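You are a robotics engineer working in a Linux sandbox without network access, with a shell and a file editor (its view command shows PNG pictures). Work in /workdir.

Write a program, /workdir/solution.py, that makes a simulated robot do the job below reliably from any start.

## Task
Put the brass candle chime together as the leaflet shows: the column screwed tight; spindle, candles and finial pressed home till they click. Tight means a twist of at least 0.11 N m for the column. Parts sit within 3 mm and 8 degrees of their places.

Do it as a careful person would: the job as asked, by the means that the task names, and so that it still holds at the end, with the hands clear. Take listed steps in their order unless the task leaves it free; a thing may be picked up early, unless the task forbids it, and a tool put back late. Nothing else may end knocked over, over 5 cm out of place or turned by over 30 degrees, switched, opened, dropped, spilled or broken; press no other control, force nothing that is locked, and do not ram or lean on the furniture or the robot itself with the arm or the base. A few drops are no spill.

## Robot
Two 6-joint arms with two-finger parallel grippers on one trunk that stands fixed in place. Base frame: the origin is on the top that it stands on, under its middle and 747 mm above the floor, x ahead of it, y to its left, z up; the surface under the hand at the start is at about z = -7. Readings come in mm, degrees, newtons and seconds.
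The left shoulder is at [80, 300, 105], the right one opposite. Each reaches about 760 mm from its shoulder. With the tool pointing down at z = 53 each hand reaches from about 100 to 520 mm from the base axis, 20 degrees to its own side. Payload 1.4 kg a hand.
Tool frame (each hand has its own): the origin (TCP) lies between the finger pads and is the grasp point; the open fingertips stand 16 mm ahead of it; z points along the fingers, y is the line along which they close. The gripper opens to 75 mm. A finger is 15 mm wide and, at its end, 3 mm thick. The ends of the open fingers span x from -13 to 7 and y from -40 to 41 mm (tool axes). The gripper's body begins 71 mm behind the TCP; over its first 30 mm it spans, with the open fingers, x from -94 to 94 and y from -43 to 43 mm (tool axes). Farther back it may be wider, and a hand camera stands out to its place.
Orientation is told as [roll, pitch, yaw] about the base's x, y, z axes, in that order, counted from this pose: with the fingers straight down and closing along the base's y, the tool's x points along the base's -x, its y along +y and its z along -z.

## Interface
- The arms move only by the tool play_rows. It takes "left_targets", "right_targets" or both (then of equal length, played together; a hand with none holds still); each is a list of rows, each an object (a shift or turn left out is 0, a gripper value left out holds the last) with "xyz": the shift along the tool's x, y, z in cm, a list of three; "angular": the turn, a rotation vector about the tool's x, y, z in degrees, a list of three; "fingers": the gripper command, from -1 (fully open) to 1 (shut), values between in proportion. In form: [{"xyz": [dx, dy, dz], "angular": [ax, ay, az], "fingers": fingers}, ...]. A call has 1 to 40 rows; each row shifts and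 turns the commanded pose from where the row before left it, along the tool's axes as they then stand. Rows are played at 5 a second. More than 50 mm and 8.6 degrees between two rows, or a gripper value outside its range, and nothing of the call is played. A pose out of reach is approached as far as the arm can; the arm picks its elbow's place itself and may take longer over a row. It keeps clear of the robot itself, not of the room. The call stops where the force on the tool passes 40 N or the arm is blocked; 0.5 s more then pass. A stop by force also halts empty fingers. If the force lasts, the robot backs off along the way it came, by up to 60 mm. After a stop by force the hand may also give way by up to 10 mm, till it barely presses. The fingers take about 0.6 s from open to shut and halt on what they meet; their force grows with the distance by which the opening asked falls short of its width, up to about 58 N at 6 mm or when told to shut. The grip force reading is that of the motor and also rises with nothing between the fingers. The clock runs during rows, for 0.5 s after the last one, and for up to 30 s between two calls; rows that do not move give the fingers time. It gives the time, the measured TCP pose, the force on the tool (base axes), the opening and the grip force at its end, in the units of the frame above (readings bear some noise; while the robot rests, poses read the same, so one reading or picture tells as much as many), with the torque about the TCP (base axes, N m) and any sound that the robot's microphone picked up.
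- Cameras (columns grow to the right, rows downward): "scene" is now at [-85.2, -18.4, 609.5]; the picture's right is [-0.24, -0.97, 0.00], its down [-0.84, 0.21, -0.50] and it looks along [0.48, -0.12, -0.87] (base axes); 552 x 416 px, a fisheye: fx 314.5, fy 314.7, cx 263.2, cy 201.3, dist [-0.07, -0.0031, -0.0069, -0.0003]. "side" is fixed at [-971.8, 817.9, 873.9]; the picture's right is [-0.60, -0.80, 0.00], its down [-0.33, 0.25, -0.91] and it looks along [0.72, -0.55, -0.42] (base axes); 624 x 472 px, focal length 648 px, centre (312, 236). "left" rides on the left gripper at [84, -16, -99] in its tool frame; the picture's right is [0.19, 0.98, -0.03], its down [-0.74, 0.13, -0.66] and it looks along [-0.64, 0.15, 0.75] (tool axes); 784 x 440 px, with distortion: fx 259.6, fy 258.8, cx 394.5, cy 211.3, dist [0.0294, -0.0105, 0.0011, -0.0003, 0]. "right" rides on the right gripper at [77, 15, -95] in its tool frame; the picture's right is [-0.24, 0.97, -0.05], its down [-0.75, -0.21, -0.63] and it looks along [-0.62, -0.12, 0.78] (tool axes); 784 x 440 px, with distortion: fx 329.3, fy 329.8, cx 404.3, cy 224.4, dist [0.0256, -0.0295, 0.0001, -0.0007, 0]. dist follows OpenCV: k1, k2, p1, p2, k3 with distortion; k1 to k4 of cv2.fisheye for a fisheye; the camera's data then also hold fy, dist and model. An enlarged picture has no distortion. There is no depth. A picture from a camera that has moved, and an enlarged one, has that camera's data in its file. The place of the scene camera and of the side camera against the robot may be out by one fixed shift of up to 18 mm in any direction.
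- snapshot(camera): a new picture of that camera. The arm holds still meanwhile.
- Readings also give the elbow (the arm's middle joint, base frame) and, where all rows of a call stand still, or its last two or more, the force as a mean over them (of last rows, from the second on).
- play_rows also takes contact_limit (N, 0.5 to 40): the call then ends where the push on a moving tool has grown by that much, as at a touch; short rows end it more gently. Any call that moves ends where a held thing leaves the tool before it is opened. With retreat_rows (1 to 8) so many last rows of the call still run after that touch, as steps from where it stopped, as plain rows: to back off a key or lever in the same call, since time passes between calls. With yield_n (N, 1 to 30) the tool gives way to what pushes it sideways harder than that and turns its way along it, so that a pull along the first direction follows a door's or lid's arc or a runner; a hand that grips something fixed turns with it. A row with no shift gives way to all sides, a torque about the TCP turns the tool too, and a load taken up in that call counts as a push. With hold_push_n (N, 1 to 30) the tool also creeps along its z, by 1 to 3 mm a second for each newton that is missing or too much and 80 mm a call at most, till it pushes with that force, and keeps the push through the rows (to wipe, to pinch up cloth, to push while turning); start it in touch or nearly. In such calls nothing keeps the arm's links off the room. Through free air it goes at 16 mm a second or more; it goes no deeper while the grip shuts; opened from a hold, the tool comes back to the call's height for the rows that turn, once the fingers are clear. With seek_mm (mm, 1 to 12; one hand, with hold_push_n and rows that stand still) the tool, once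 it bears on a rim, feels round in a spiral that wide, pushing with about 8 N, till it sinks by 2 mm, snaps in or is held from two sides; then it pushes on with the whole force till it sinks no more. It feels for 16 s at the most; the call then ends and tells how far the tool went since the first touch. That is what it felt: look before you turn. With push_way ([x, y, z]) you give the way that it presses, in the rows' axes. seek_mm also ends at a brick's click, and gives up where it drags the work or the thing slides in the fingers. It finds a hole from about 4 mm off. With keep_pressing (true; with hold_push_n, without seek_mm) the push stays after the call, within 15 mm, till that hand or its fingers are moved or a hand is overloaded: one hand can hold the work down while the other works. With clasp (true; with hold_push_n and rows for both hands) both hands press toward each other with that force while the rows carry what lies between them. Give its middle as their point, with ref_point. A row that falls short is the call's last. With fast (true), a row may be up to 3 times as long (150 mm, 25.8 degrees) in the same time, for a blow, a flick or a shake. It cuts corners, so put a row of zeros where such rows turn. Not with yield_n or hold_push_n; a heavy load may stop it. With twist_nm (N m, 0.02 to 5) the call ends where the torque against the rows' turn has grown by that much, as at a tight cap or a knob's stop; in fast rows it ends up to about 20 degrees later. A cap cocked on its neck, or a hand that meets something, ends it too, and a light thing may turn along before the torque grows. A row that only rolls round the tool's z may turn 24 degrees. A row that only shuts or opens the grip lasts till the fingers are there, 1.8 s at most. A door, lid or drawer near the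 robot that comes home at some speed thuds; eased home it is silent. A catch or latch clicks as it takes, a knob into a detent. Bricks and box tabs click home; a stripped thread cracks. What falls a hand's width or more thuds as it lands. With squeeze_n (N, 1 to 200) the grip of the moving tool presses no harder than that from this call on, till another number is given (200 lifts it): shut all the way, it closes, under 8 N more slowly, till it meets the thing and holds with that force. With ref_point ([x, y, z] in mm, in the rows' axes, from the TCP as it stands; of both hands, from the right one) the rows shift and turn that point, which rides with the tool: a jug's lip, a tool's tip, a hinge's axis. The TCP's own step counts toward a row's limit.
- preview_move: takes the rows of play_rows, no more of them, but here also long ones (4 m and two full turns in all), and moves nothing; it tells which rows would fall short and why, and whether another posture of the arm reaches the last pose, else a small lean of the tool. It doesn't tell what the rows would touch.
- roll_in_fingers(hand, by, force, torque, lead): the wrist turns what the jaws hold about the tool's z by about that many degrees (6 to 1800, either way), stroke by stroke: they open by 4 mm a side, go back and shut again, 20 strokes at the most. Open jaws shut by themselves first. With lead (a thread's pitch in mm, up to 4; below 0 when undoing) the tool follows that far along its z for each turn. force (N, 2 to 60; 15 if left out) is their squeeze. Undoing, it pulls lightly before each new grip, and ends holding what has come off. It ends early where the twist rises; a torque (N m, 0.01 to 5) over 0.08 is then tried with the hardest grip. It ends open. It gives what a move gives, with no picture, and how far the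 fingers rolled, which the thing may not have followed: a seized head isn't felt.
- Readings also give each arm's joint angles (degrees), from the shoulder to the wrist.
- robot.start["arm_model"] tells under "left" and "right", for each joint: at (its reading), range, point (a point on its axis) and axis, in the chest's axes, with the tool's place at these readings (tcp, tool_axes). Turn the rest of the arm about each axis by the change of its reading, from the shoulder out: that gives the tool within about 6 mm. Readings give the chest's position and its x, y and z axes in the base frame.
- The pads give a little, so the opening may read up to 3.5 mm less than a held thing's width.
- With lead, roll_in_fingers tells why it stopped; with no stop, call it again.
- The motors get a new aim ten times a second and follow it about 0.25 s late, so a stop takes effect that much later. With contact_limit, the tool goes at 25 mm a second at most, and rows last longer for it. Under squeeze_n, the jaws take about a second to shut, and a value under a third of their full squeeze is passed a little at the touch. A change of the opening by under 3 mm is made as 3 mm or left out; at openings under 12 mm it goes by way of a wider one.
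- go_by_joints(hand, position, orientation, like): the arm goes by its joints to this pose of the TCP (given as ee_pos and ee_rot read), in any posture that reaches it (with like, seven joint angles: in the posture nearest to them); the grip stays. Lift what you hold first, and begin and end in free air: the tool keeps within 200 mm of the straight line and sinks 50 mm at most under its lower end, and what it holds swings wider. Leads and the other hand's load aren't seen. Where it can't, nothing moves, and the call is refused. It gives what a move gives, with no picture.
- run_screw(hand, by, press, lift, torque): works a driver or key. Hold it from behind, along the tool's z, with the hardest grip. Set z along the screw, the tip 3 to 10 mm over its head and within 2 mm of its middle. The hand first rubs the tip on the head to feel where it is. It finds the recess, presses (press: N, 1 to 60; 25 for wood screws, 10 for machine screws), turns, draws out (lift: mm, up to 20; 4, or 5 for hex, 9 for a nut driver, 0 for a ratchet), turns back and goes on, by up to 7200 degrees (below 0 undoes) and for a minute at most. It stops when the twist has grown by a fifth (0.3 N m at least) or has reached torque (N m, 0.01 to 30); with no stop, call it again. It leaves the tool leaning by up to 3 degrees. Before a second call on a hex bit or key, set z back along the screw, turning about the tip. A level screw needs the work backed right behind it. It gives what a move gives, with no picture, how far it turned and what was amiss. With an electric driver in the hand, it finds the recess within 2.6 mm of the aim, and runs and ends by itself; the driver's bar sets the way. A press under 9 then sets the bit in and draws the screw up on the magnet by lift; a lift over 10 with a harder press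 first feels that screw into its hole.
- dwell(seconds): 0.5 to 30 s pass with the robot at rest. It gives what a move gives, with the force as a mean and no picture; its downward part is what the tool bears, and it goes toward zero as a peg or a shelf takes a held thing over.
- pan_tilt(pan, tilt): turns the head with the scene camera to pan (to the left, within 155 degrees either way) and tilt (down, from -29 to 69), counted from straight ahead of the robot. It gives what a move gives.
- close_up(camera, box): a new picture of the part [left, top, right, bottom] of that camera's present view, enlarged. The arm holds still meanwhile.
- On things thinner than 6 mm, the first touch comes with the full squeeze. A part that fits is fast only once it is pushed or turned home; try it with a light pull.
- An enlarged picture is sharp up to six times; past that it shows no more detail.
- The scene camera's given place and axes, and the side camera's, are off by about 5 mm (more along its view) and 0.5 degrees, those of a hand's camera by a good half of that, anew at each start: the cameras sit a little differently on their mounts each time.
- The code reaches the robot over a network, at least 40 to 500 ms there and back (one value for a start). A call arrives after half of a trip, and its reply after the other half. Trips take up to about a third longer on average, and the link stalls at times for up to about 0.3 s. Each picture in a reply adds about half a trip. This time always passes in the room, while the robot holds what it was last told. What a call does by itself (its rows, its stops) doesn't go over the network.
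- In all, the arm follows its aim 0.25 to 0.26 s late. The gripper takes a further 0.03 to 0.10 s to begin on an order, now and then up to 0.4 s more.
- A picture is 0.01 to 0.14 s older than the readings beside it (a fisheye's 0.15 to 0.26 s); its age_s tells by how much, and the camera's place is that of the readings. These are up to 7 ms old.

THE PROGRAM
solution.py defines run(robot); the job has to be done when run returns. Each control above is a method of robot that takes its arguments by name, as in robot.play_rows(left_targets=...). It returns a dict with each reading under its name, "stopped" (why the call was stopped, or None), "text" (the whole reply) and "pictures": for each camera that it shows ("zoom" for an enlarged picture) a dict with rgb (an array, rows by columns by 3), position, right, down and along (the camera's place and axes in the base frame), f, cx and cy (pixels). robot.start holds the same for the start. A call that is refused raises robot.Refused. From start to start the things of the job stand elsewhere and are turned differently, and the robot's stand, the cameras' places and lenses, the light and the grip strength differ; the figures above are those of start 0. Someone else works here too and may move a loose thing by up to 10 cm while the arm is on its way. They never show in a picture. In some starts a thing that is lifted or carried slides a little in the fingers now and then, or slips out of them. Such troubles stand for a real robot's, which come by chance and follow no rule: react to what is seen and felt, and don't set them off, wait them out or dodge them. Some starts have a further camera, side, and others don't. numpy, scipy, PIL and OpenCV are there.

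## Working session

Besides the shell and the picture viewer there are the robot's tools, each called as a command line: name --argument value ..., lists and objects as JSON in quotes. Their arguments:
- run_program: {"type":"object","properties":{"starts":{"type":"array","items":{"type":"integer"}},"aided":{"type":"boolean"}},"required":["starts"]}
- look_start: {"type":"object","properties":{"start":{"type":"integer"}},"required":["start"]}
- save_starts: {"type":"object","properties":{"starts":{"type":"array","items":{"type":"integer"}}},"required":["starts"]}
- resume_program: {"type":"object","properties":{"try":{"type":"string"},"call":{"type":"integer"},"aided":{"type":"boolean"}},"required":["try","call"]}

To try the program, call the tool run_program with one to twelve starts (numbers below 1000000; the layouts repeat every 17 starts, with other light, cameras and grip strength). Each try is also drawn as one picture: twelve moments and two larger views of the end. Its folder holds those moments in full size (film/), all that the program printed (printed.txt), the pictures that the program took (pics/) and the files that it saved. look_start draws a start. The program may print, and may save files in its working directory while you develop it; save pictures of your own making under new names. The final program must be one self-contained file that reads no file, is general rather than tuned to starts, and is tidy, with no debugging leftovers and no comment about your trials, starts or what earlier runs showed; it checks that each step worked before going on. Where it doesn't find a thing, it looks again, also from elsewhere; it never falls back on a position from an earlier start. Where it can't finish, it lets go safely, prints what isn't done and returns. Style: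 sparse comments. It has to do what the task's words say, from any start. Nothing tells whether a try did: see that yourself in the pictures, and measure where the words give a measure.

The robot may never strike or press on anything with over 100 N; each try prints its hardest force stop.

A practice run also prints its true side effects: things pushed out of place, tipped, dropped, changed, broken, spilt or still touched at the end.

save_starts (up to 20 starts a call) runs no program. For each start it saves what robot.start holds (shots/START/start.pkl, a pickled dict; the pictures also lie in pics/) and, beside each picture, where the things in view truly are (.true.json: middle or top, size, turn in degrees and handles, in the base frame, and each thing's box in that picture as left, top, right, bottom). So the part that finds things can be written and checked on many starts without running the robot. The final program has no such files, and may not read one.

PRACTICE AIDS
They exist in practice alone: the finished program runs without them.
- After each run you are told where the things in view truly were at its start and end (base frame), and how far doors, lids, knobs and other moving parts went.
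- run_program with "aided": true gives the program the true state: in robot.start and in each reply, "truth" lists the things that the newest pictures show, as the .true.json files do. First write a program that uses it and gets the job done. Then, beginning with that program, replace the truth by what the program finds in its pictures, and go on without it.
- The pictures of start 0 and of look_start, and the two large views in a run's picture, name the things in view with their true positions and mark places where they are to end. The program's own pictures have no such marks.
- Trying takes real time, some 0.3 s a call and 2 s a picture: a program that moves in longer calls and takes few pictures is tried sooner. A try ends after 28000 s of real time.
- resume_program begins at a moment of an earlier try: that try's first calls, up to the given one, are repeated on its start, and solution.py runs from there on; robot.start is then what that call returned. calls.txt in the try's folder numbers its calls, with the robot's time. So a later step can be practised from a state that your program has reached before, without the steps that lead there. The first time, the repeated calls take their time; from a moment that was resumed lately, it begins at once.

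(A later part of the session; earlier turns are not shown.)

```bash
cd /workdir && cat src/a_geom.py src/b_shape.py src/c_parts.py
```

```text
"""Puts the brass candle chime together with two arms, guided by their cameras and the head's."""
import itertools
import math
from contextlib import contextmanager, suppress
from dataclasses import dataclass
from functools import cached_property

import cv2
import numpy as np
from scipy import ndimage
from scipy.linalg import block_diag
from scipy.sparse.csgraph import dijkstra
from scipy.spatial import ConvexHull, cKDTree
from scipy.spatial.transform import Rotation

X, Y, UP = np.eye(3)
RAD = math.pi / 180
norm = np.linalg.norm


# ---------------------------------------------------------------- geometry

def unit(v):
    v = np.asarray(v, float)
    return v / np.maximum(norm(v, axis=-1, keepdims=True), 1e-12)


def rot(vector):
    return cv2.Rodrigues(np.asarray(vector, float))[0]


def rotvec(R):
    return Rotation.from_matrix(R).as_rotvec()


def pose(R=None, p=(0, 0, 0)):
    T = np.eye(4)
    if R is not None:
        T[:3, :3] = R
    T[:3, 3] = p
    return T


def spin(axis, degrees):
    a = np.asarray(degrees, float) * RAD
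    T = np.zeros((*a.shape, 4, 4))
    i, j = (axis + 1) % 3, (axis + 2) % 3
    T[..., axis, axis] = T[..., 3, 3] = 1
    T[..., i, i] = T[..., j, j] = np.cos(a)
    T[..., j, i] = np.sin(a)
    T[..., i, j] = -T[..., j, i]
    return T


def inv(T):
    return pose(T[:3, :3].T, -T[:3, :3].T @ T[:3, 3])


def apply(T, points):
    return np.asarray(points, float) @ T[:3, :3].T + T[:3, 3]


def shifted(T, shift):
    return pose(T[:3, :3], T[:3, 3] + shift)


def nudged(T, step):
    """T shifted by step[:3] and turned about its own origin by step[3:], both in base axes."""
    return pose(rot(step[3:]) @ T[:3, :3], T[:3, 3] + step[:3])


def offset(T, origin):
    return np.r_[T[:3, 3] - origin[:3, 3], rotvec(T[:3, :3] @ origin[:3, :3].T)]


def line(a, b, step):
    gap = offset(b, a)
    count = int(max(norm(gap[:3]), 150 * norm(gap[3:])) / step) + 1
    return np.array([nudged(a, gap * (k + 1) / count) for k in range(count)])


def angle(a, b):
    return math.degrees(math.acos(np.clip(unit(a) @ unit(b), -1, 1)))


def swing(a, b):
    """The least turn that takes direction a to b."""
    return rot(unit(np.cross(a, b)) * angle(a, b) * RAD)


def backed(T, distance):
    return T @ pose(p=-distance * UP)


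def raised(T, height):
    return pose(p=height * UP) @ T


def realigned(T, true):
    """The pose true, turned about its own axis to be as like T as may be."""
    return pose(swing(T[:3, 2], true[:3, 2]) @ T[:3, :3], true[:3, 3])


def frame(z, x=X):
    z = unit(z)
    if norm(np.cross(z, x)) < 1e-3:
        x = np.roll(z, 1) * (1, -1, 1) + 0.1 * Y
    y = unit(np.cross(z, x))
    return np.column_stack([np.cross(y, z), y, z])


def heading(degrees):
    return np.array([math.cos(degrees * RAD), math.sin(degrees * RAD), 0.0])
from a_geom import *  # DEV


# ---------------------------------------------------------------- solids and their outlines

def hull(points):
    planes = ConvexHull(np.asarray(points, float)).equations
    return np.unique(planes.round(5), axis=0)


def box(x, y, z):
    return np.array(list(itertools.product(x, y, z)), float)


def ring(radius, z, count):
    a = (np.arange(count) + 0.5) * 2 * math.pi / count
    return np.column_stack([radius * np.cos(a), radius * np.sin(a), np.full(count, float(z))])


def between(a, b, step):
    count = max(1, round(norm(np.subtract(b, a)) / step))
    return np.linspace(a, b, 2 * count + 1)[1::2]


def thinned(points, size):
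    return points[np.unique(np.round(points / size), axis=0, return_index=True)[1]]


class Shape:
    """A solid of turned profiles [(x, y, [(r, z), ...])], flat polygons, convex blocks and bare edges."""

    def __init__(self, lathes=(), plates=(), blocks=(), wires=(), step=1.5):
        edges, sides, cones, skin = [np.zeros((0, 14))], [], [], []
        for x, y, profile in lathes:
            profile, at = np.array(profile, float), np.array([x, y, 0.0])
            along = unit(np.diff(profile, axis=0))
            out = along[:, ::-1] * (1, -1)
            for a, b, n in zip(profile, profile[1:], out):
                for r, z in between(a, b, 1.5 * step):
                    skin.append(at + ring(r, z, int(4 + 3 * r / step)))
                if b[1] > a[1]:
                    cones.append([x, y, *a, *b])
                    sides += [[x, y, *p, *n, way] for p in between(a, b, step) for way in (1, -1)]
            for (r, z), n1, n2, ahead in zip(profile[1:], out, out[1:], along[1:]):
                radial = ring(1, 0, int(np.clip(2 * math.pi * r / step, 12, 90)))
                flags = np.tile([ahead @ n1 < 0, n1 @ n2 < 0.65], (len(radial), 1))
                edges.append(np.hstack([at + r * radial + z * UP, np.cross(UP, radial),
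                                        n1[0] * radial + n1[1] * UP, n2[0] * radial + n2[1] * UP, flags]))
        self.blocks = [hull(b) for b in blocks]
        self.corners = np.vstack([np.zeros((0, 3)), *blocks])
        for corners, planes in zip(blocks, self.blocks):
            chords = np.vstack([corners] + [between(a, b, 12) for a, b in itertools.combinations(corners, 2)])
            skin.append(thinned(chords[(chords @ planes[:, :3].T + planes[:, 3]).max(1) > -1], 14))
        for corners in plates:
            corners = np.array(corners, float)
            middle = corners.mean(0)
            face = unit(np.cross(corners[0] - middle, corners[1] - middle))
            self.blocks.append(hull(np.vstack([corners + 0.1 * face, corners - 0.1 * face])))
            for a, b in zip(corners, np.roll(corners, -1, 0)):
                out = 0.001 * unit(np.cross(b - a, face))
                rim = between(a, b, step)
                edges.append([[*p, *unit(b - a), *(out + face), *(out - face), 1, 1] for p in rim])
                skin += [middle + share * (rim[::2] - middle) for share in (0.5, 0.9)] + [[a]]
        for a, b in itertools.chain(*map(itertools.pairwise, wires)):
            across, _, along = frame(np.subtract(b, a)).T
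            edges.append([[*p, *along, *across, *-across, 1, 1] for p in between(a, b, step)])
        self.edges, self.sides = np.vstack(edges), np.reshape(sides, (-1, 7))
        skin = np.vstack([self.corners, self.edges[:, :3], *skin])
        self.cones, self.skin = np.reshape(cones, (-1, 6)), thinned(skin, 2 + 1.5 * step)
        self.middle = (skin.min(0) + skin.max(0)) / 2
        self.radius = norm(skin - self.middle, axis=1).max()
        self.cage = box(*zip(skin.min(0), skin.max(0)))

    @cached_property
    def faces(self):
        most = max(len(b) for b in self.blocks)
        return np.stack([np.resize(b, (most, 4)) for b in self.blocks], 1).astype(np.float32)

    def distance(self, points):
        """No more than each point's distance from the blocks; below 0 inside."""
        faces = self.faces.reshape(-1, 4)
        heights = faces[:, :3] @ points.T.astype(np.float32) + faces[:, 3:]
        return heights.reshape(*self.faces.shape[:2], -1).max(0).min(0)

    def hides(self, points, eye):
        """Which of the points this solid hides from the eye."""
        hidden = np.zeros(len(points), bool)
        d = eye - points
        t = np.clip(((self.middle - points) * d).sum(1) / (d * d).sum(1), 0, 1)
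        near = np.flatnonzero(norm(points + t[:, None] * d - self.middle, axis=1) < self.radius)
        if not len(near):
            return hidden
        p, d = points[near], d[near] + 1e-7
        if len(self.cones):
            x, y, r0, z0, r1, z1 = self.cones.T
            ta, tb = (z0 - p[:, 2:]) / d[:, 2:], (z1 - p[:, 2:]) / d[:, 2:]
            first, last = np.maximum(np.minimum(ta, tb), 0), np.minimum(np.maximum(ta, tb), 1)
            slope = (r1 - r0) / (z1 - z0)
            px, py, r, dr = p[:, :1] - x, p[:, 1:2] - y, r0 + slope * (p[:, 2:] - z0), slope * d[:, 2:]
            a = d[:, :1] ** 2 + d[:, 1:2] ** 2 - dr * dr
            b, c = px * d[:, :1] + py * d[:, 1:2] - r * dr, px * px + py * py - r * r
            t = np.where(a > 0, np.clip(-b / a, first, last), np.where(a * (first + last) + 2 * b > 0, first, last))
            hidden[near] = ((first < last) & ((a * t + 2 * b) * t + c < 0)).any(1)
        for planes in self.blocks:
            if (planes @ (*eye, 1)).max() < 0:
                continue
            rate = d @ planes[:, :3].T
            t = -(p @ planes[:, :3].T + planes[:, 3]) / rate
            hidden[near] |= np.where(rate < 0, t, 0).max(1, initial=0) < np.where(rate > 0, t, 1).min(1, initial=1)
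        return hidden

    def outline(self, eye):
        """Points on the edges that the eye sees: place, tangent, outward normal, whether on the rim."""
        e = self.edges
        sight = eye - e[:, :3]
        f1, f2 = (sight * e[:, 6:9]).sum(1) > 0, (sight * e[:, 9:12]).sum(1) > 0
        rim = (e[:, 12] > 0) & (f1 != f2)
        keep = rim | (e[:, 13] > 0) & f1 & f2
        e, rim = e[keep], rim[keep]
        x, y, r, z, nr, nz, way = self.sides.T
        cos = (nr * r - nz * (eye[2] - z)) / (nr * np.hypot(eye[0] - x, eye[1] - y) + 1e-9)
        a = np.arctan2(eye[1] - y, eye[0] - x) + way * np.arccos(np.clip(cos, -1, 1))
        c, s = np.cos(a), np.sin(a)
        side = np.column_stack([x + r * c, y + r * s, z, -nz * c, -nz * s, nr, nr * c, nr * s, nz])[abs(cos) < 0.98]
        found = np.vstack([np.hstack([e[:, :6], unit(e[:, 6:9] + e[:, 9:12])]), side])
        rim = np.r_[rim, np.ones(len(side), bool)]
        seen = ~self.hides(found[:, :3] + 0.12 * found[:, 6:], eye)
        return found[seen, :3], found[seen, 3:6], found[seen, 6:], rim[seen]
from b_shape import *  # DEV


# ---------------------------------------------------------------- the kit

POSTS = [(54.1, 0), (-54.1, 0)]
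CUPS = [(x, y) for x in (44.1, -44.1) for y in (44.1, -44.1)]
PLATE_Z, STUD_Z, CUP_Z, SHOULDER_Z, PIN_Z = 12, 26, 27.6, 85, 100
STRIKERS = [(15, 26), (-30, 0), (15, -26)]
BOARD_Z, SPINDLE_HOLDERS = 8, [(-81, 75), (81, -75)]
TIGHT_TWIST = 0.11


def turned(*profile):
    return [(0, 0, profile)]


def around(corners, count):
    return [np.array(corners) @ rot(UP * 2 * math.pi * k / count).T for k in range(count)]


def board(x, y, pins=()):
    return Shape([(*p, [(4, BOARD_Z), (2.5, BOARD_Z), (2.5, 17), (0, 17)]) for p in pins],
                 wires=[box((x, -x), (y, -y), [BOARD_Z])[[0, 1, 3, 2, 0]]], step=4)


@dataclass
class Band:
    """A place to grip: its height, the lowest height for the fingertips, its width and where its axis stands."""
    height: float
    lowest: float
    width: float
    place: tuple = (0, 0)


@dataclass(eq=False)
class Kind:
    """A sort of thing; heights count along its axis from its lower end."""
    name: str
    colour: str
    shape: Shape
    period: float = 0       # turn about the axis after which it looks the same; 0 if round
    rests: tuple = (0,)     # tilts in which it may lie, the likeliest first
    rocks: float = 0        # tilt from which it surely rights itself
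    mouth: float = 0        # height at which it meets its mate
    bands: tuple = ()       # where to grip it for fitting
    handles: tuple = ()     # where else to grip it for moving
    weight: float = 0.2     # newtons

    @property
    def flat(self):
        return self.shape.radius > 90

    @property
    def contrast(self):
        """Steel mirrors its surroundings, so less of its outline shows."""
        return 0.82 if self.colour == 'grey' and not self.flat else 1

    @property
    def slimness(self):
        width, _, height = np.ptp(self.shape.cage, axis=0)
        return height / width

    def lean(self, T):
        """By about how many degrees the edge of a board may tip it; what stands tall would fall over."""
        return 0.01 if self.flat else 1 if self.slimness * abs(T[2, 2]) > 3 else 260 / self.shape.radius

    def rest_near(self, T):
        return min(self.rests, key=lambda rest: abs(rest - angle(T[:3, 2], UP)))

    def odds(self, T):
        return 1 if self.rest_near(T) == self.rests[0] else 0.85

    def attitudes(self, tilt):
        step = np.clip(420 / self.shape.radius, 2.5, 15)
        yaws = np.arange(0, 360 if tilt % 180 else self.period or 1, step)
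        rolls = {0, self.period / 2} if tilt % 180 else {0}
        return [spin(2, yaw) @ spin(1, tilt) @ spin(2, roll) @ pose(p=-self.shape.middle)
                for yaw in yaws for roll in rolls]


BASE = Kind('base', 'brass', Shape(
    turned((0, 0), (82, 0), (82, 7.4), (78.8, 10.4), (0, PLATE_Z))
    + turned((4, PLATE_Z), (2.9, PLATE_Z), (2.9, 24.5), (1.8, STUD_Z), (0, STUD_Z))
    + [(*p, [(9, 11.6), (6.8, 11.6), (3.9, 19.6), (3.9, SHOULDER_Z), (1.9, SHOULDER_Z), (1.9, 97.4), (0.85, PIN_Z),
             (0, PIN_Z)]) for p in POSTS]
    + [(*p, [(13, 11.3), (16, 12.3), (9.3, 12.5), (9.3, CUP_Z), (6.15, CUP_Z), (6.15, PLATE_Z)]) for p in CUPS],
    step=2), period=180)
COLUMN = Kind('column', 'brass', Shape(turned(
    (3.3, 3), (3.3, 0), (11.95, 0), (11.95, 15.6), (10.8, 15.6), (5.8, 24.3), (7.85, 35.4), (6, 45.6), (10.5, 52),
    (12.3, 52), (12.3, 67), (7.45, 67), (7.45, 85), (2.7, 85), (2.7, 82))),
    rests=(89, 0, 180), bands=(Band(77, 69.5, 15), Band(59.5, 30, 24.6)), handles=(Band(8, 1, 24),), weight=2.1)
SPINDLE = Kind('spindle', 'grey', Shape(turned(
    (0, 0), (1.1, 0), (2.5, 3), (2.5, 18), (7, 18), (7, 31), (6.3, 31.8), (2.5, 31.8), (2.5, 111), (1.1, 114),
    (0, 114))),
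    rests=(0, 93), bands=(Band(27, 20.5, 14),), handles=(Band(48, 35, 5), Band(9, 1, 5)))
BELL = Kind('bell', 'grey', Shape(turned(
    (0, 0), (19, 0), (17.6, 7.6), (14.1, 12.1), (10.1, 15.2), (5.9, 16.9), (5.9, 30), (2.3, 30), (2.3, 27)), step=1),
    rests=(0, 115, 180), mouth=14, bands=(Band(25.5, 19.5, 12),), handles=(Band(3, -20, 37.5),), rocks=32)
CANDLE = Kind('candle', 'red', Shape(turned(
    (0, 0), (4.9, 0), (5.9, 2.6), (5.9, 77.8), (1.95, 85), (0.6, 85), (0.6, 90.8), (0, 90.8))),
    rests=(0, 90), bands=(Band(65, 42, 12),), handles=(Band(40, 20, 12), Band(12, 1, 12)))
CAROUSEL = Kind('carousel', 'brass', Shape(
    turned((3.1, 39), (3.1, 36.2), (36, 36.2), (36, 37), (6, 37), (6, 80), (3.1, 80), (3.1, 77))
    + [(*p, [(0, 0), (2.4, 0), (2.4, 5.7), (1, 8), (1, 36)]) for p in STRIKERS],
    around([(29.2, y, z) for y, z in ((-8.5, 37), (8.5, 37), (12.3, 41.6), (-0.8, 61.3), (-12.3, 41.6))], 3)),
    period=120, rests=(0, 123), mouth=36, bands=(Band(70, 55, 12), Band(65, 55, 12)),
    handles=tuple(Band(4, -20, 4.8, p) for p in STRIKERS), weight=0.6)
FAN = Kind('fan wheel', 'brass', Shape(
    turned((2.8, 3), (2.8, 0), (8, 0), (8, 24), (2.8, 24), (2.8, 21)),
    around(np.array([(8, -2.6, 0), (56.7, -17.2, 0), (60.9, -15.9, 0), (65.7, -2, 0), (65.7, 2, 0), (60.9, 15.9, 0),
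                     (56.7, 17.2, 0), (8, 2.6, 0)]) @ rot(X * 19.8 * RAD).T + 7.5 * UP, 8), step=2),
    period=45, bands=(Band(19.5, 13.5, 16),))
FINIAL = Kind('finial', 'brass', Shape(turned(
    (2.8, 3), (2.8, 0), (8, 0), (8, 12), (5, 12), (9.4, 17.2), (9.3, 22.7), (6.4, 25.8), (2.9, 29), (1, 36),
    (0, 36)), step=1), rests=(85, 0), bands=(Band(19, 5, 18.8),), handles=(Band(6, 1, 16),))
CANDLE_BOARD = Kind('candle board', 'wood', board(90, 110), period=180)
PARTS_BOARD = Kind('parts board', 'wood', board(130, 120, [(-80, 0), (80, 0)]), period=180)
HOLDER = Shape(turned((13, 0), (13, 16), (7, 16)), step=3)
LEAFLET = Kind('leaflet', 'grey', Shape(
    plates=[[(0, -210, 5), (0, 210, 5), (150, 210, 265), (150, -210, 265)]], step=8), period=360)


@dataclass(eq=False)
class Seat:
    """A part's place on the base; heights are those of its lower end."""
    kind: Kind
    place: tuple
    meet: float             # where it first touches its mate
    home: float
    finish: str

    def pose(self, height=None):
        return pose(p=(*self.place, self.home if height is None else height))


STEPS = [[Seat(COLUMN, (0, 0), STUD_Z, PLATE_Z, 'screw')],
         [Seat(SPINDLE, (0, 0), 97, 79, 'press')],
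         [Seat(BELL, p, 86, 71, 'hang') for p in POSTS],
         [Seat(CANDLE, p, CUP_Z, PLATE_Z, 'press') for p in CUPS],
         [Seat(CAROUSEL, (0, 0), 157, 75, 'hang')],
         [Seat(FAN, (0, 0), 193, 155, 'hang')],
         [Seat(FINIAL, (0, 0), 193, 181.3, 'press')]]


# ---------------------------------------------------------------- the robot's build

JOINTS = [((0, 0, 0), 2), ((20, 0, 0), 1), ((0, 0, 264), 1), ((245, 0, 60), 1), ((74, 0, 0), 2), ((0, 0, 0), 0)]
FLANGE = pose(rot(Y * math.pi / 2), (166.3, 0, -44))
MASSES = np.array([0, 1.47, 0.98, 0.47, 0.4, 0.6])
MASS_CENTRES = np.array([(0, 0, 0), (0, 0, 132), (122, 0, 54), (60, 0, 55), (35, 0, 0), (90, 0, -8)])
STIFFNESS = np.array([80, 80, 80, 10, 10, 10]) * RAD     # N m for each degree that a joint lags
FULL_OPENING = 75
SHOULDER, REACH = (80, 300), 590


def drum(a, b, radius):
    rim = ring(radius * 1.05, 0, 8) @ frame(np.subtract(b, a)).T
    return np.vstack([rim + a, rim + b])


LINK_BLOCKS = [
    [drum((0, 0, -105), (0, 0, 0), 42), drum((20, -42, 0), (20, 42, 0), 36)],
    [box((-28, 28), (-36, 36), (0, 264)), drum((0, -42, 264), (0, 42, 264), 36)],
    [drum((0, 0, 0), (60, 0, 55), 38), box((50, 245), (-32, 32), (35, 85)), drum((245, -36, 60), (245, 36, 60), 32)],
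    [box((0, 45), (-38, 38), (-20, 85)), drum((72, 0, 35), (72, 0, 100), 32)],
    [drum((-32, 0, 0), (78, 0, 0), 30)]]
FINGER_BLOCKS = [
    np.array([(x, y, z) for z, back, thick in section for x in (back, 5.5) for y in (0, thick)], float)
    for section in ([(16, -9, 2.5), (-14, -37, 7.5)], [(-14, -37, 7.5), (-42, -66, 19)],
                    [(-42, -66, 19), (-58, -98, 25), (-71, -98, 25)])]
JAW_EDGE = np.array([(-15.5, 0, 3.5), (-5.3, 0, 15.2), (5.5, 0, 15.3), (5.5, 3.1, 15.6), (5.5, 6.1, -4)])
OPEN_JAWS = Kind('jaws', 'black', Shape(
    wires=[(JAW_EDGE + FULL_OPENING / 2 * Y) * (1, way, 1) for way in (1, -1)], step=0.8))
PALM_BLOCK = box((-98, 7), (-48, 48), (-92, -66))
TRUNK_BLOCKS = [drum((0, 0, -10), (0, 0, 55), 54), drum((0, 0, 50), (-70, 0, 330), 34)]
FIXED = Shape(blocks=TRUNK_BLOCKS + [box((18, 102), (180 * way, 402 * way), (-10, 2)) for way in (1, -1)])
GUARDED = Shape(blocks=TRUNK_BLOCKS + [     # what the robot keeps its hands out of, going by their readings
    np.vstack([ring(r, z, 10) + (68, way * y, 0) for y in (232, 362)
               for r, z in ((50, -10), (55, 25), (44, 52), (18, 72))]) for way in (1, -1)])
```

```bash
cd /workdir && cat src/d_view.py src/e_belief.py
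```

```text
from c_parts import *  # DEV


# ---------------------------------------------------------------- pictures

WAYS = 8


def ramp(value, low, high):
    return np.clip((value - low) / (high - low), 0, 1)


def camera_pose(picture):
    axes = np.column_stack([picture[key] for key in ('right', 'down', 'along')])
    return pose(Rotation.from_matrix(axes).as_matrix(), picture['position'])


def way_of(normals):
    return np.round(np.arctan2(normals[..., 1], normals[..., 0]) * WAYS / math.pi).astype(int) % WAYS


class Lens:
    """Where directions fall in a camera's plain, distorted picture."""

    def __init__(self, picture):
        self.f = np.array([picture['f'], picture.get('fy', picture['f'])])
        self.centre = np.array([picture['cx'], picture['cy']])
        self.size = np.array(picture['rgb'].shape[1::-1])
        self.fisheye = picture.get('model') == 'fisheye'
        self.k = np.r_[1, list(picture.get('dist', ()))[:4 if self.fisheye else 2]][::-1]

    def pixels(self, points):
        flat = points[..., :2] / np.maximum(points[..., 2:], 1e-3)
        r = norm(flat, axis=-1, keepdims=True) + 1e-9
        bent = np.arctan(r) if self.fisheye else r
        return self.centre + self.f * flat / r * bent * np.polyval(self.k, np.minimum(bent, 1.4) ** 2)

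    def shows(self, points, border=0):
        uv = self.pixels(points)
        return ((uv > border) & (uv < self.size - border)).all(-1) & (points[..., 2] > 20)


class View:
    """An enlarged picture, good for as long as its camera stands still."""

    def __init__(self, camera, rgb, f, centre):
        self.camera, self.rgb, self.f, self.centre = camera, np.ascontiguousarray(rgb), f, np.array(centre)
        self.size = np.array(rgb.shape[1::-1])

    def pixels(self, local):
        return self.centre + self.f * local[..., :2] / np.maximum(local[..., 2:], 1)

    def project(self, points):
        return self.pixels(apply(inv(self.camera.pose()), points))

    def inside(self, uv, border=3):
        return ((uv > border) & (uv < self.size - 1 - border)).all(-1)

    def colour_at(self, colour, points):
        """How much the picture looks like that material at each point; NaN outside it."""
        uv = self.project(points)
        u, v = np.moveaxis(uv.clip(0, self.size - 1).round().astype(int), -1, 0)
        return np.where(self.inside(uv), self.colours[colour][v, u], np.nan)

    @cached_property
    def smooth(self):
        return cv2.GaussianBlur(self.rgb.astype(np.float32), (0, 0), 0.9)

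    @cached_property
    def slopes(self):
        return [cv2.Sobel(self.smooth, -1, *order, scale=1 / 8) for order in ((1, 0), (0, 1))]

    @cached_property
    def grain(self):
        return 0.6 + float(np.percentile(norm(self.slopes[0][::5, ::5], axis=2), 40))

    @cached_property
    def edges(self):
        gx, gy = ((8 * g).astype(np.int16) for g in self.slopes)
        return cv2.Canny(gx, gy, 10 * self.grain, 20 * self.grain, L2gradient=True)

    def without(self, traces):
        """A copy of the view whose edges leave out those along these traces."""
        view = View(self.camera, self.rgb, self.f, self.centre)
        for t in traces:
            ends = t.points[:, None] + t.tangents[:, None] * [[-2], [2]]
            strokes = self.project(apply(t.body.pose(), ends)).round().astype(np.int32)
            cv2.polylines(view.edges, strokes, False, 0, round(2 + t.scale))
        return view

    @cached_property
    def edge_distance(self):
        """For each of WAYS edge directions, every pixel's distance to the nearest such edge."""
        (gx, gy), found = self.slopes, self.edges
        v, u = np.nonzero(found)
        a, b = gx[v, u], gy[v, u]
        way = np.arctan2(2 * (a * b).sum(1), (a * a - b * b).sum(1)) * WAYS / (2 * math.pi)
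        maps = np.empty((WAYS, *found.shape), np.uint8)
        for k in range(WAYS):
            alike = abs((way - k + WAYS / 2) % WAYS - WAYS / 2) < 0.85
            free = np.ones(found.shape, np.uint8)
            free[v[alike], u[alike]] = 0
            maps[k] = cv2.convertScaleAbs(cv2.distanceTransform(free, cv2.DIST_L2, 3))
        return maps

    @cached_property
    def colours(self):
        """How much each pixel looks like each material, from 0 to 1."""
        r, g, b = np.moveaxis(np.log(self.smooth + 8), 2, 0)
        yellow, red = g - b, r - g
        return {
            'brass': ramp(yellow, 0.28, 0.5) * ramp(red, 0.75, 0.55),
            'red': ramp(red, 0.5, 0.8) * ramp(yellow, 0.55, 0.35),
            'wood': ramp(yellow, 0.04, 0.12) * ramp(yellow, 0.55, 0.42) * ramp(red, -0.08, 0) * ramp(g, 4.5, 4.8),
            'grey': ramp(abs(r - b), 0.25, 0.12) * ramp(abs(red), 0.3, 0.15) * ramp(g, 4.1, 4.5)}

    def edges_across(self, uv, normals, reach):
        """The strongest edges along each normal: their offsets in pixels and how sure they are."""
        steps = np.arange(-math.ceil(reach) - 1, math.ceil(reach) + 2)
        grid = (uv[:, None] + steps[:, None] * normals[:, None]).astype(np.float32)
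        aside = (1.5 * normals[:, None, ::-1] * (1, -1)).astype(np.float32)
        gx, gy = [sum(cv2.remap(g, grid + k * aside, None, cv2.INTER_LINEAR) for k in (-1, 0, 1)) / 3
                  for g in self.slopes]
        nx, ny = normals.T[:, :, None, None].astype(np.float32)
        across, along = norm(gx * nx + gy * ny, axis=2), norm(gx * ny - gy * nx, axis=2)
        before, here, after = across[:, :-2], across[:, 1:-1], across[:, 2:]
        peak = (here >= before) & (here > after) & (here > 2.5 * along[:, 1:-1])
        strength = np.maximum(here - self.grain, 0) * peak
        offsets = steps[1:-1] + np.clip(0.5 * (after - before) / np.maximum(2 * here - before - after, 1e-6), -1, 1)
        best = np.argsort(-strength, axis=1)[:, :5]
        strength = np.take_along_axis(strength, best, 1)
        return np.take_along_axis(offsets, best, 1), strength / (strength + 3 * self.grain)
from d_view import *  # DEV


# ---------------------------------------------------------------- what is believed about cameras, arms and things

def spread(shift, turn):
    """Standard deviations of a pose, from millimetres and degrees (one value or three each)."""
    return np.r_[np.ones(3) * shift, np.ones(3) * turn * RAD]


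def twist_basis(R, p):
    """Maps a shift and a turn about p, in the axes R, to a twist about the base frame's origin."""
    return np.block([[R, np.cross(p, R.T).T], [np.zeros((3, 3)), R]])


class Belief:
    """One Kalman filter over all estimates, six numbers each."""

    def __init__(self):
        self.estimates, self.cov = [], np.zeros((0, 0))

    def save(self):
        return [e.value for e in self.estimates], self.cov.copy()

    def restore(self, saved, step=None):
        self.cov = saved[1].copy()
        for e, value in zip(self.estimates, saved[0]):
            if step is None or not step[e.at].any():
                e.value = value
            else:
                e.value = nudged(value, step[e.at]) if value.ndim == 2 else value + step[e.at]

    def observe(self, J, misses, sigma):
        gain = np.linalg.solve(J @ self.cov @ J.T + np.eye(len(J)) * np.square(sigma), J @ self.cov).T
        self.cov = self.cov - gain @ J @ self.cov
        self.restore(self.save(), gain @ misses)

    def twist(self, *terms):
        J = np.zeros((6, len(self.cov)))
        for estimate, columns in terms:
            J[:, estimate.at] = columns
        return J


class Estimate:
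    def __init__(self, belief, value, sigma):
        self.belief, self.at = belief, slice(len(belief.cov), len(belief.cov) + 6)
        belief.estimates.append(self)
        belief.cov = np.pad(belief.cov, (0, 6))
        self.reset(value, sigma)

    def reset(self, value, sigma):
        self.value = value
        self.loosen(sigma, keep=0)

    def loosen(self, sigma, keep=1):
        cov, keep = self.belief.cov, np.ones(6) * keep
        cov[self.at] *= keep[:, None]
        cov[:, self.at] *= keep
        cov[self.at, self.at] += np.diag(np.square(sigma))


class Placed:
    """A pose that is estimated, either in the base frame or in the tool frame of its carrier."""

    def __init__(self, belief, T, sigma, carrier=None, pivot=(0, 0, 0)):
        self.belief, self.estimate = belief, Estimate(belief, T, sigma)
        self.carrier, self.pivot = carrier, np.array(pivot, float)

    def put(self, T, sigma, carrier=None, pivot=None):
        self.carrier = carrier
        self.pivot = self.pivot if pivot is None else np.array(pivot, float)
        T = T @ pose(p=self.pivot)
        self.estimate.reset(inv(carrier.pose()) @ T if carrier else T, sigma)

    def local(self):
        return self.estimate.value @ pose(p=-self.pivot)

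    def pose(self):
        return self.carrier.pose() @ self.local() if self.carrier else self.local()

    def twist(self):
        if not self.carrier:
            return self.belief.twist((self.estimate, twist_basis(np.eye(3), self.estimate.value[:3, 3])))
        tool = self.carrier.pose()
        own = twist_basis(tool[:3, :3], apply(tool, self.estimate.value[:3, 3]))
        return self.carrier.twist() + self.belief.twist((self.estimate, own))


class Camera(Placed):
    def __init__(self, belief, name, picture, T, sigma, carrier=None):
        super().__init__(belief, T, sigma, carrier)
        self.name, self.lens = name, Lens(picture)


class Body(Placed):
    def __init__(self, belief, kind):
        super().__init__(belief, np.eye(4), spread(1, 1), pivot=kind.shape.middle)
        self.kind, self.shape, self.found = kind, kind.shape, False
        self.riders, self.seat, self.secure, self.perched = [], None, False, False

    @property
    def fitted(self):
        return isinstance(self.carrier, Body)

    @property
    def known(self):
        return self.carrier.found if self.fitted else self.found

    def in_holder(self, T):
        return bool(self.kind.slimness > 6 and T[2, 2] > 0.9 and not self.carrier and not self.perched)

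    def freedom(self, shift):
        """Standard deviations for a slip of about that many millimetres; what is flat stays flat."""
        sigma = spread(shift, shift / self.shape.radius / RAD)
        return sigma * (1, 1, 0, 0, 0, 1) if self.kind.flat else sigma

    def point(self, height):
        return apply(self.pose(), height * UP)

    def middle(self):
        return apply(self.pose(), self.shape.middle)

    def axis(self):
        return self.pose()[:3, 2]

    def skin(self):
        return apply(self.pose(), self.shape.skin)


def unhidden(points, eye, solids):
    seen = np.ones(len(points), bool)
    for shape, T in solids:
        back = inv(T)
        seen[seen] = ~shape.hides(apply(back, points[seen]), apply(back, eye))
    return seen


class Trace:
    """The outline of one body, as one view would show it at the pose T."""

    def __init__(self, view, body, T, solids, most=260):
        self.view, self.body, self.support = view, body, 0.0
        eye = view.camera.pose()[:3, 3]
        points, tangents, normals, rim = body.shape.outline(apply(inv(T), eye))
        keep = np.flatnonzero(view.inside(view.project(apply(T, points))))
        self.share = len(keep) / max(len(points), 1)
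        if len(keep) > most:
            keep = keep[np.random.default_rng(0).permutation(len(keep))[:most]]
        solids = [*solids, *((rider.shape, T @ rider.local()) for rider in body.riders)]
        solids += [(HOLDER, T)] * body.in_holder(T)
        seen = unhidden(apply(T, points[keep] + 0.3 * normals[keep]), eye, solids)
        self.share *= seen.mean() if len(keep) else 0
        keep = keep[seen]
        self.points, self.tangents, self.normals, self.rim = points[keep], tangents[keep], normals[keep], rim[keep]
        self.scale = view.f / max(apply(inv(view.camera.pose()) @ T, body.shape.middle)[2], 40)

    def __len__(self):
        return len(self.points)

    def pixels(self, T):
        M = inv(self.view.camera.pose()) @ T
        uv = self.view.pixels(apply(M, self.points))
        along = unit(self.view.pixels(apply(M, self.points + 0.1 * self.tangents)) - uv)
        return uv, along[:, ::-1] * (1, -1)

    def likeness(self, T):
        """How well the picture has the body's colour within the outline and lacks it outside."""
        middle = self.body.shape.middle
        rings = [middle + size * (self.points - middle) for size in (0.65, 1.8)]
        inner, outer = np.nan_to_num(self.view.colour_at(self.body.kind.colour, apply(T, rings))).mean(1)
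        return inner * (1 - 0.9 * outer)

    def all_round(self):
        """The support with each direction of edges counted alike; a mere straight line has little."""
        ways = way_of(self.across)
        weights = 1 / (np.bincount(ways)[ways] + 4)
        return self.hits @ weights / max(weights.sum(), 3)

    def aim_at(self, T):
        self.anchors, self.across = self.pixels(T)
        self.offsets, self.sure = np.zeros((len(self), 1)), np.ones((len(self), 1))

    def seek_edges(self, reach):
        self.anchors, self.across = self.pixels(self.body.pose())
        self.offsets, self.sure = self.view.edges_across(self.anchors, self.across, reach)

    def equations(self, blur, gate):
        """Normal equations for the body's twist against the camera's."""
        camera = self.view.camera.pose()
        world = apply(self.body.pose(), self.points)
        local = apply(inv(camera), world)
        misses = self.offsets - ((self.view.pixels(local) - self.anchors) * self.across).sum(1)[:, None]
        weights = self.sure * np.exp(-0.5 * (misses / (gate * (1 + 0.05 * self.scale))) ** 2)
        total = weights.sum(1) + 1e-9
        self.hits = ((abs(misses) < 1 + 0.08 * self.scale) & (self.sure > 0.1)).any(1)
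        self.support = np.average(self.hits, weights=0.4 + 0.6 * self.rim)
        depth = np.maximum(local[:, 2:], 1)
        slope = np.column_stack([self.across, -(self.across * local[:, :2] / depth).sum(1)]) * self.view.f / depth
        slope = slope @ camera[:3, :3].T
        rows = np.hstack([slope, np.cross(world, slope)])
        # Neighbouring edge points err together, so a whole outline counts as 25 points at most.
        weight = total / (total + 0.15) / max(len(self) / 25, 3) / (blur ** 2 + (0.06 * self.scale) ** 2)
        return rows.T @ (rows * weight[:, None]), rows.T @ (weight * (weights * misses).sum(1) / total)


def fit(belief, traces, guesses=None, reach=6):
    """Updates the belief so that the traces lie on edges; guesses tell where to begin."""
    saved, step = belief.save(), np.zeros(len(belief.cov))

    def improve(blur, gate):
        J = np.vstack([t.body.twist() - t.view.camera.twist() for t in traces])
        parts = [t.equations(blur, gate) for t in traces]
        H, b = block_diag(*[p[0] for p in parts]), np.concatenate([p[1] for p in parts])
        PJ = saved[1] @ J.T
        gain = np.linalg.solve((np.eye(len(J)) + H @ J @ PJ).T, PJ.T).T
        step[:] = gain @ (b + H @ (J @ step))
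        belief.restore(saved, step)
        return gain, H @ PJ.T

    if guesses:
        for t in traces:
            t.aim_at(guesses.get(t.body, t.body.pose()))
            t.sure *= t.body in guesses
        for _ in range(3):
            improve(1, 1e4)
    for gates in ((reach / 2, reach / 3, reach / 4), (1.5, 1.2, 0.9), (0.7, 0.7)):
        for t in traces:
            t.seek_edges(2.5 * gates[0] * (1 + 0.05 * t.scale) + 1)
        for gate in gates:
            gain, rest = improve(0.6 * gate, gate)
    cov = saved[1] - gain @ rest
    belief.cov = (cov + cov.T) / 2


def edge_score(traces, poses, tolerance):
    """For each pose, the share of outline points that lie within about tolerance mm of a like edge."""
    total, count = 0, 0
    for t in traces:
        every = len(t) // 110 + 1
        M = (inv(t.view.camera.pose()) @ poses)[:, :3].astype(np.float32)
        x, y, z = np.moveaxis(M[:, :, :3] @ t.points[::every].T.astype(np.float32) + M[:, :, 3:], 1, 0)
        z = np.float32(t.view.f) / np.maximum(z, 1)
        u = (x * z + np.float32(t.view.centre[0] + 0.5)).astype(int).clip(0, t.view.size[0] - 1)
        v = (y * z + np.float32(t.view.centre[1] + 0.5)).astype(int).clip(0, t.view.size[1] - 1)
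        distance = t.view.edge_distance[way_of(t.pixels(poses[0])[1][::every]), v, u]
        total = total + np.maximum(1 - distance / (1.5 + tolerance * t.scale), 0).sum(1)
        count += distance.shape[1]
    return total / count


def search(traces, T, cov, rng, count=1200):
    """The pose near T that best suits the edges; cov spreads the middle's shift and turn, in base axes."""
    shape = traces[0].body.shape
    middle, root = apply(T, shape.middle), np.linalg.cholesky(cov + 1e-9 * np.eye(6))
    wide = math.sqrt(np.trace(cov[:3, :3]) / 3 + np.trace(cov[3:, 3:]) * shape.radius ** 2 / 12)
    steps = np.zeros((1, 6))
    for shrink, keep in ((1.2, 60), (0.45, 30), (0.2, 12), (0.1, 5), (0.04, 1)):
        fresh = steps[rng.integers(len(steps), size=count)] + shrink * rng.normal(size=(count, 6)) @ root.T
        steps = np.vstack([steps, fresh])
        turns = Rotation.from_rotvec(steps[:, 3:]).as_matrix()
        poses = np.tile(T, (len(steps), 1, 1))
        poses[:, :3, :3] = turns @ T[:3, :3]
        poses[:, :3, 3] = middle + steps[:, :3] + turns @ (T[:3, 3] - middle)
        score = edge_score(traces, poses, 0.7 * shrink * wide) - 0.002 * (np.linalg.solve(root, steps.T) ** 2).sum(0)
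        best = np.argsort(-score)[:keep]
        steps, count = steps[best], max(count * 2 // 3, 200)
    return poses[best[0]], score[best[0]]
```

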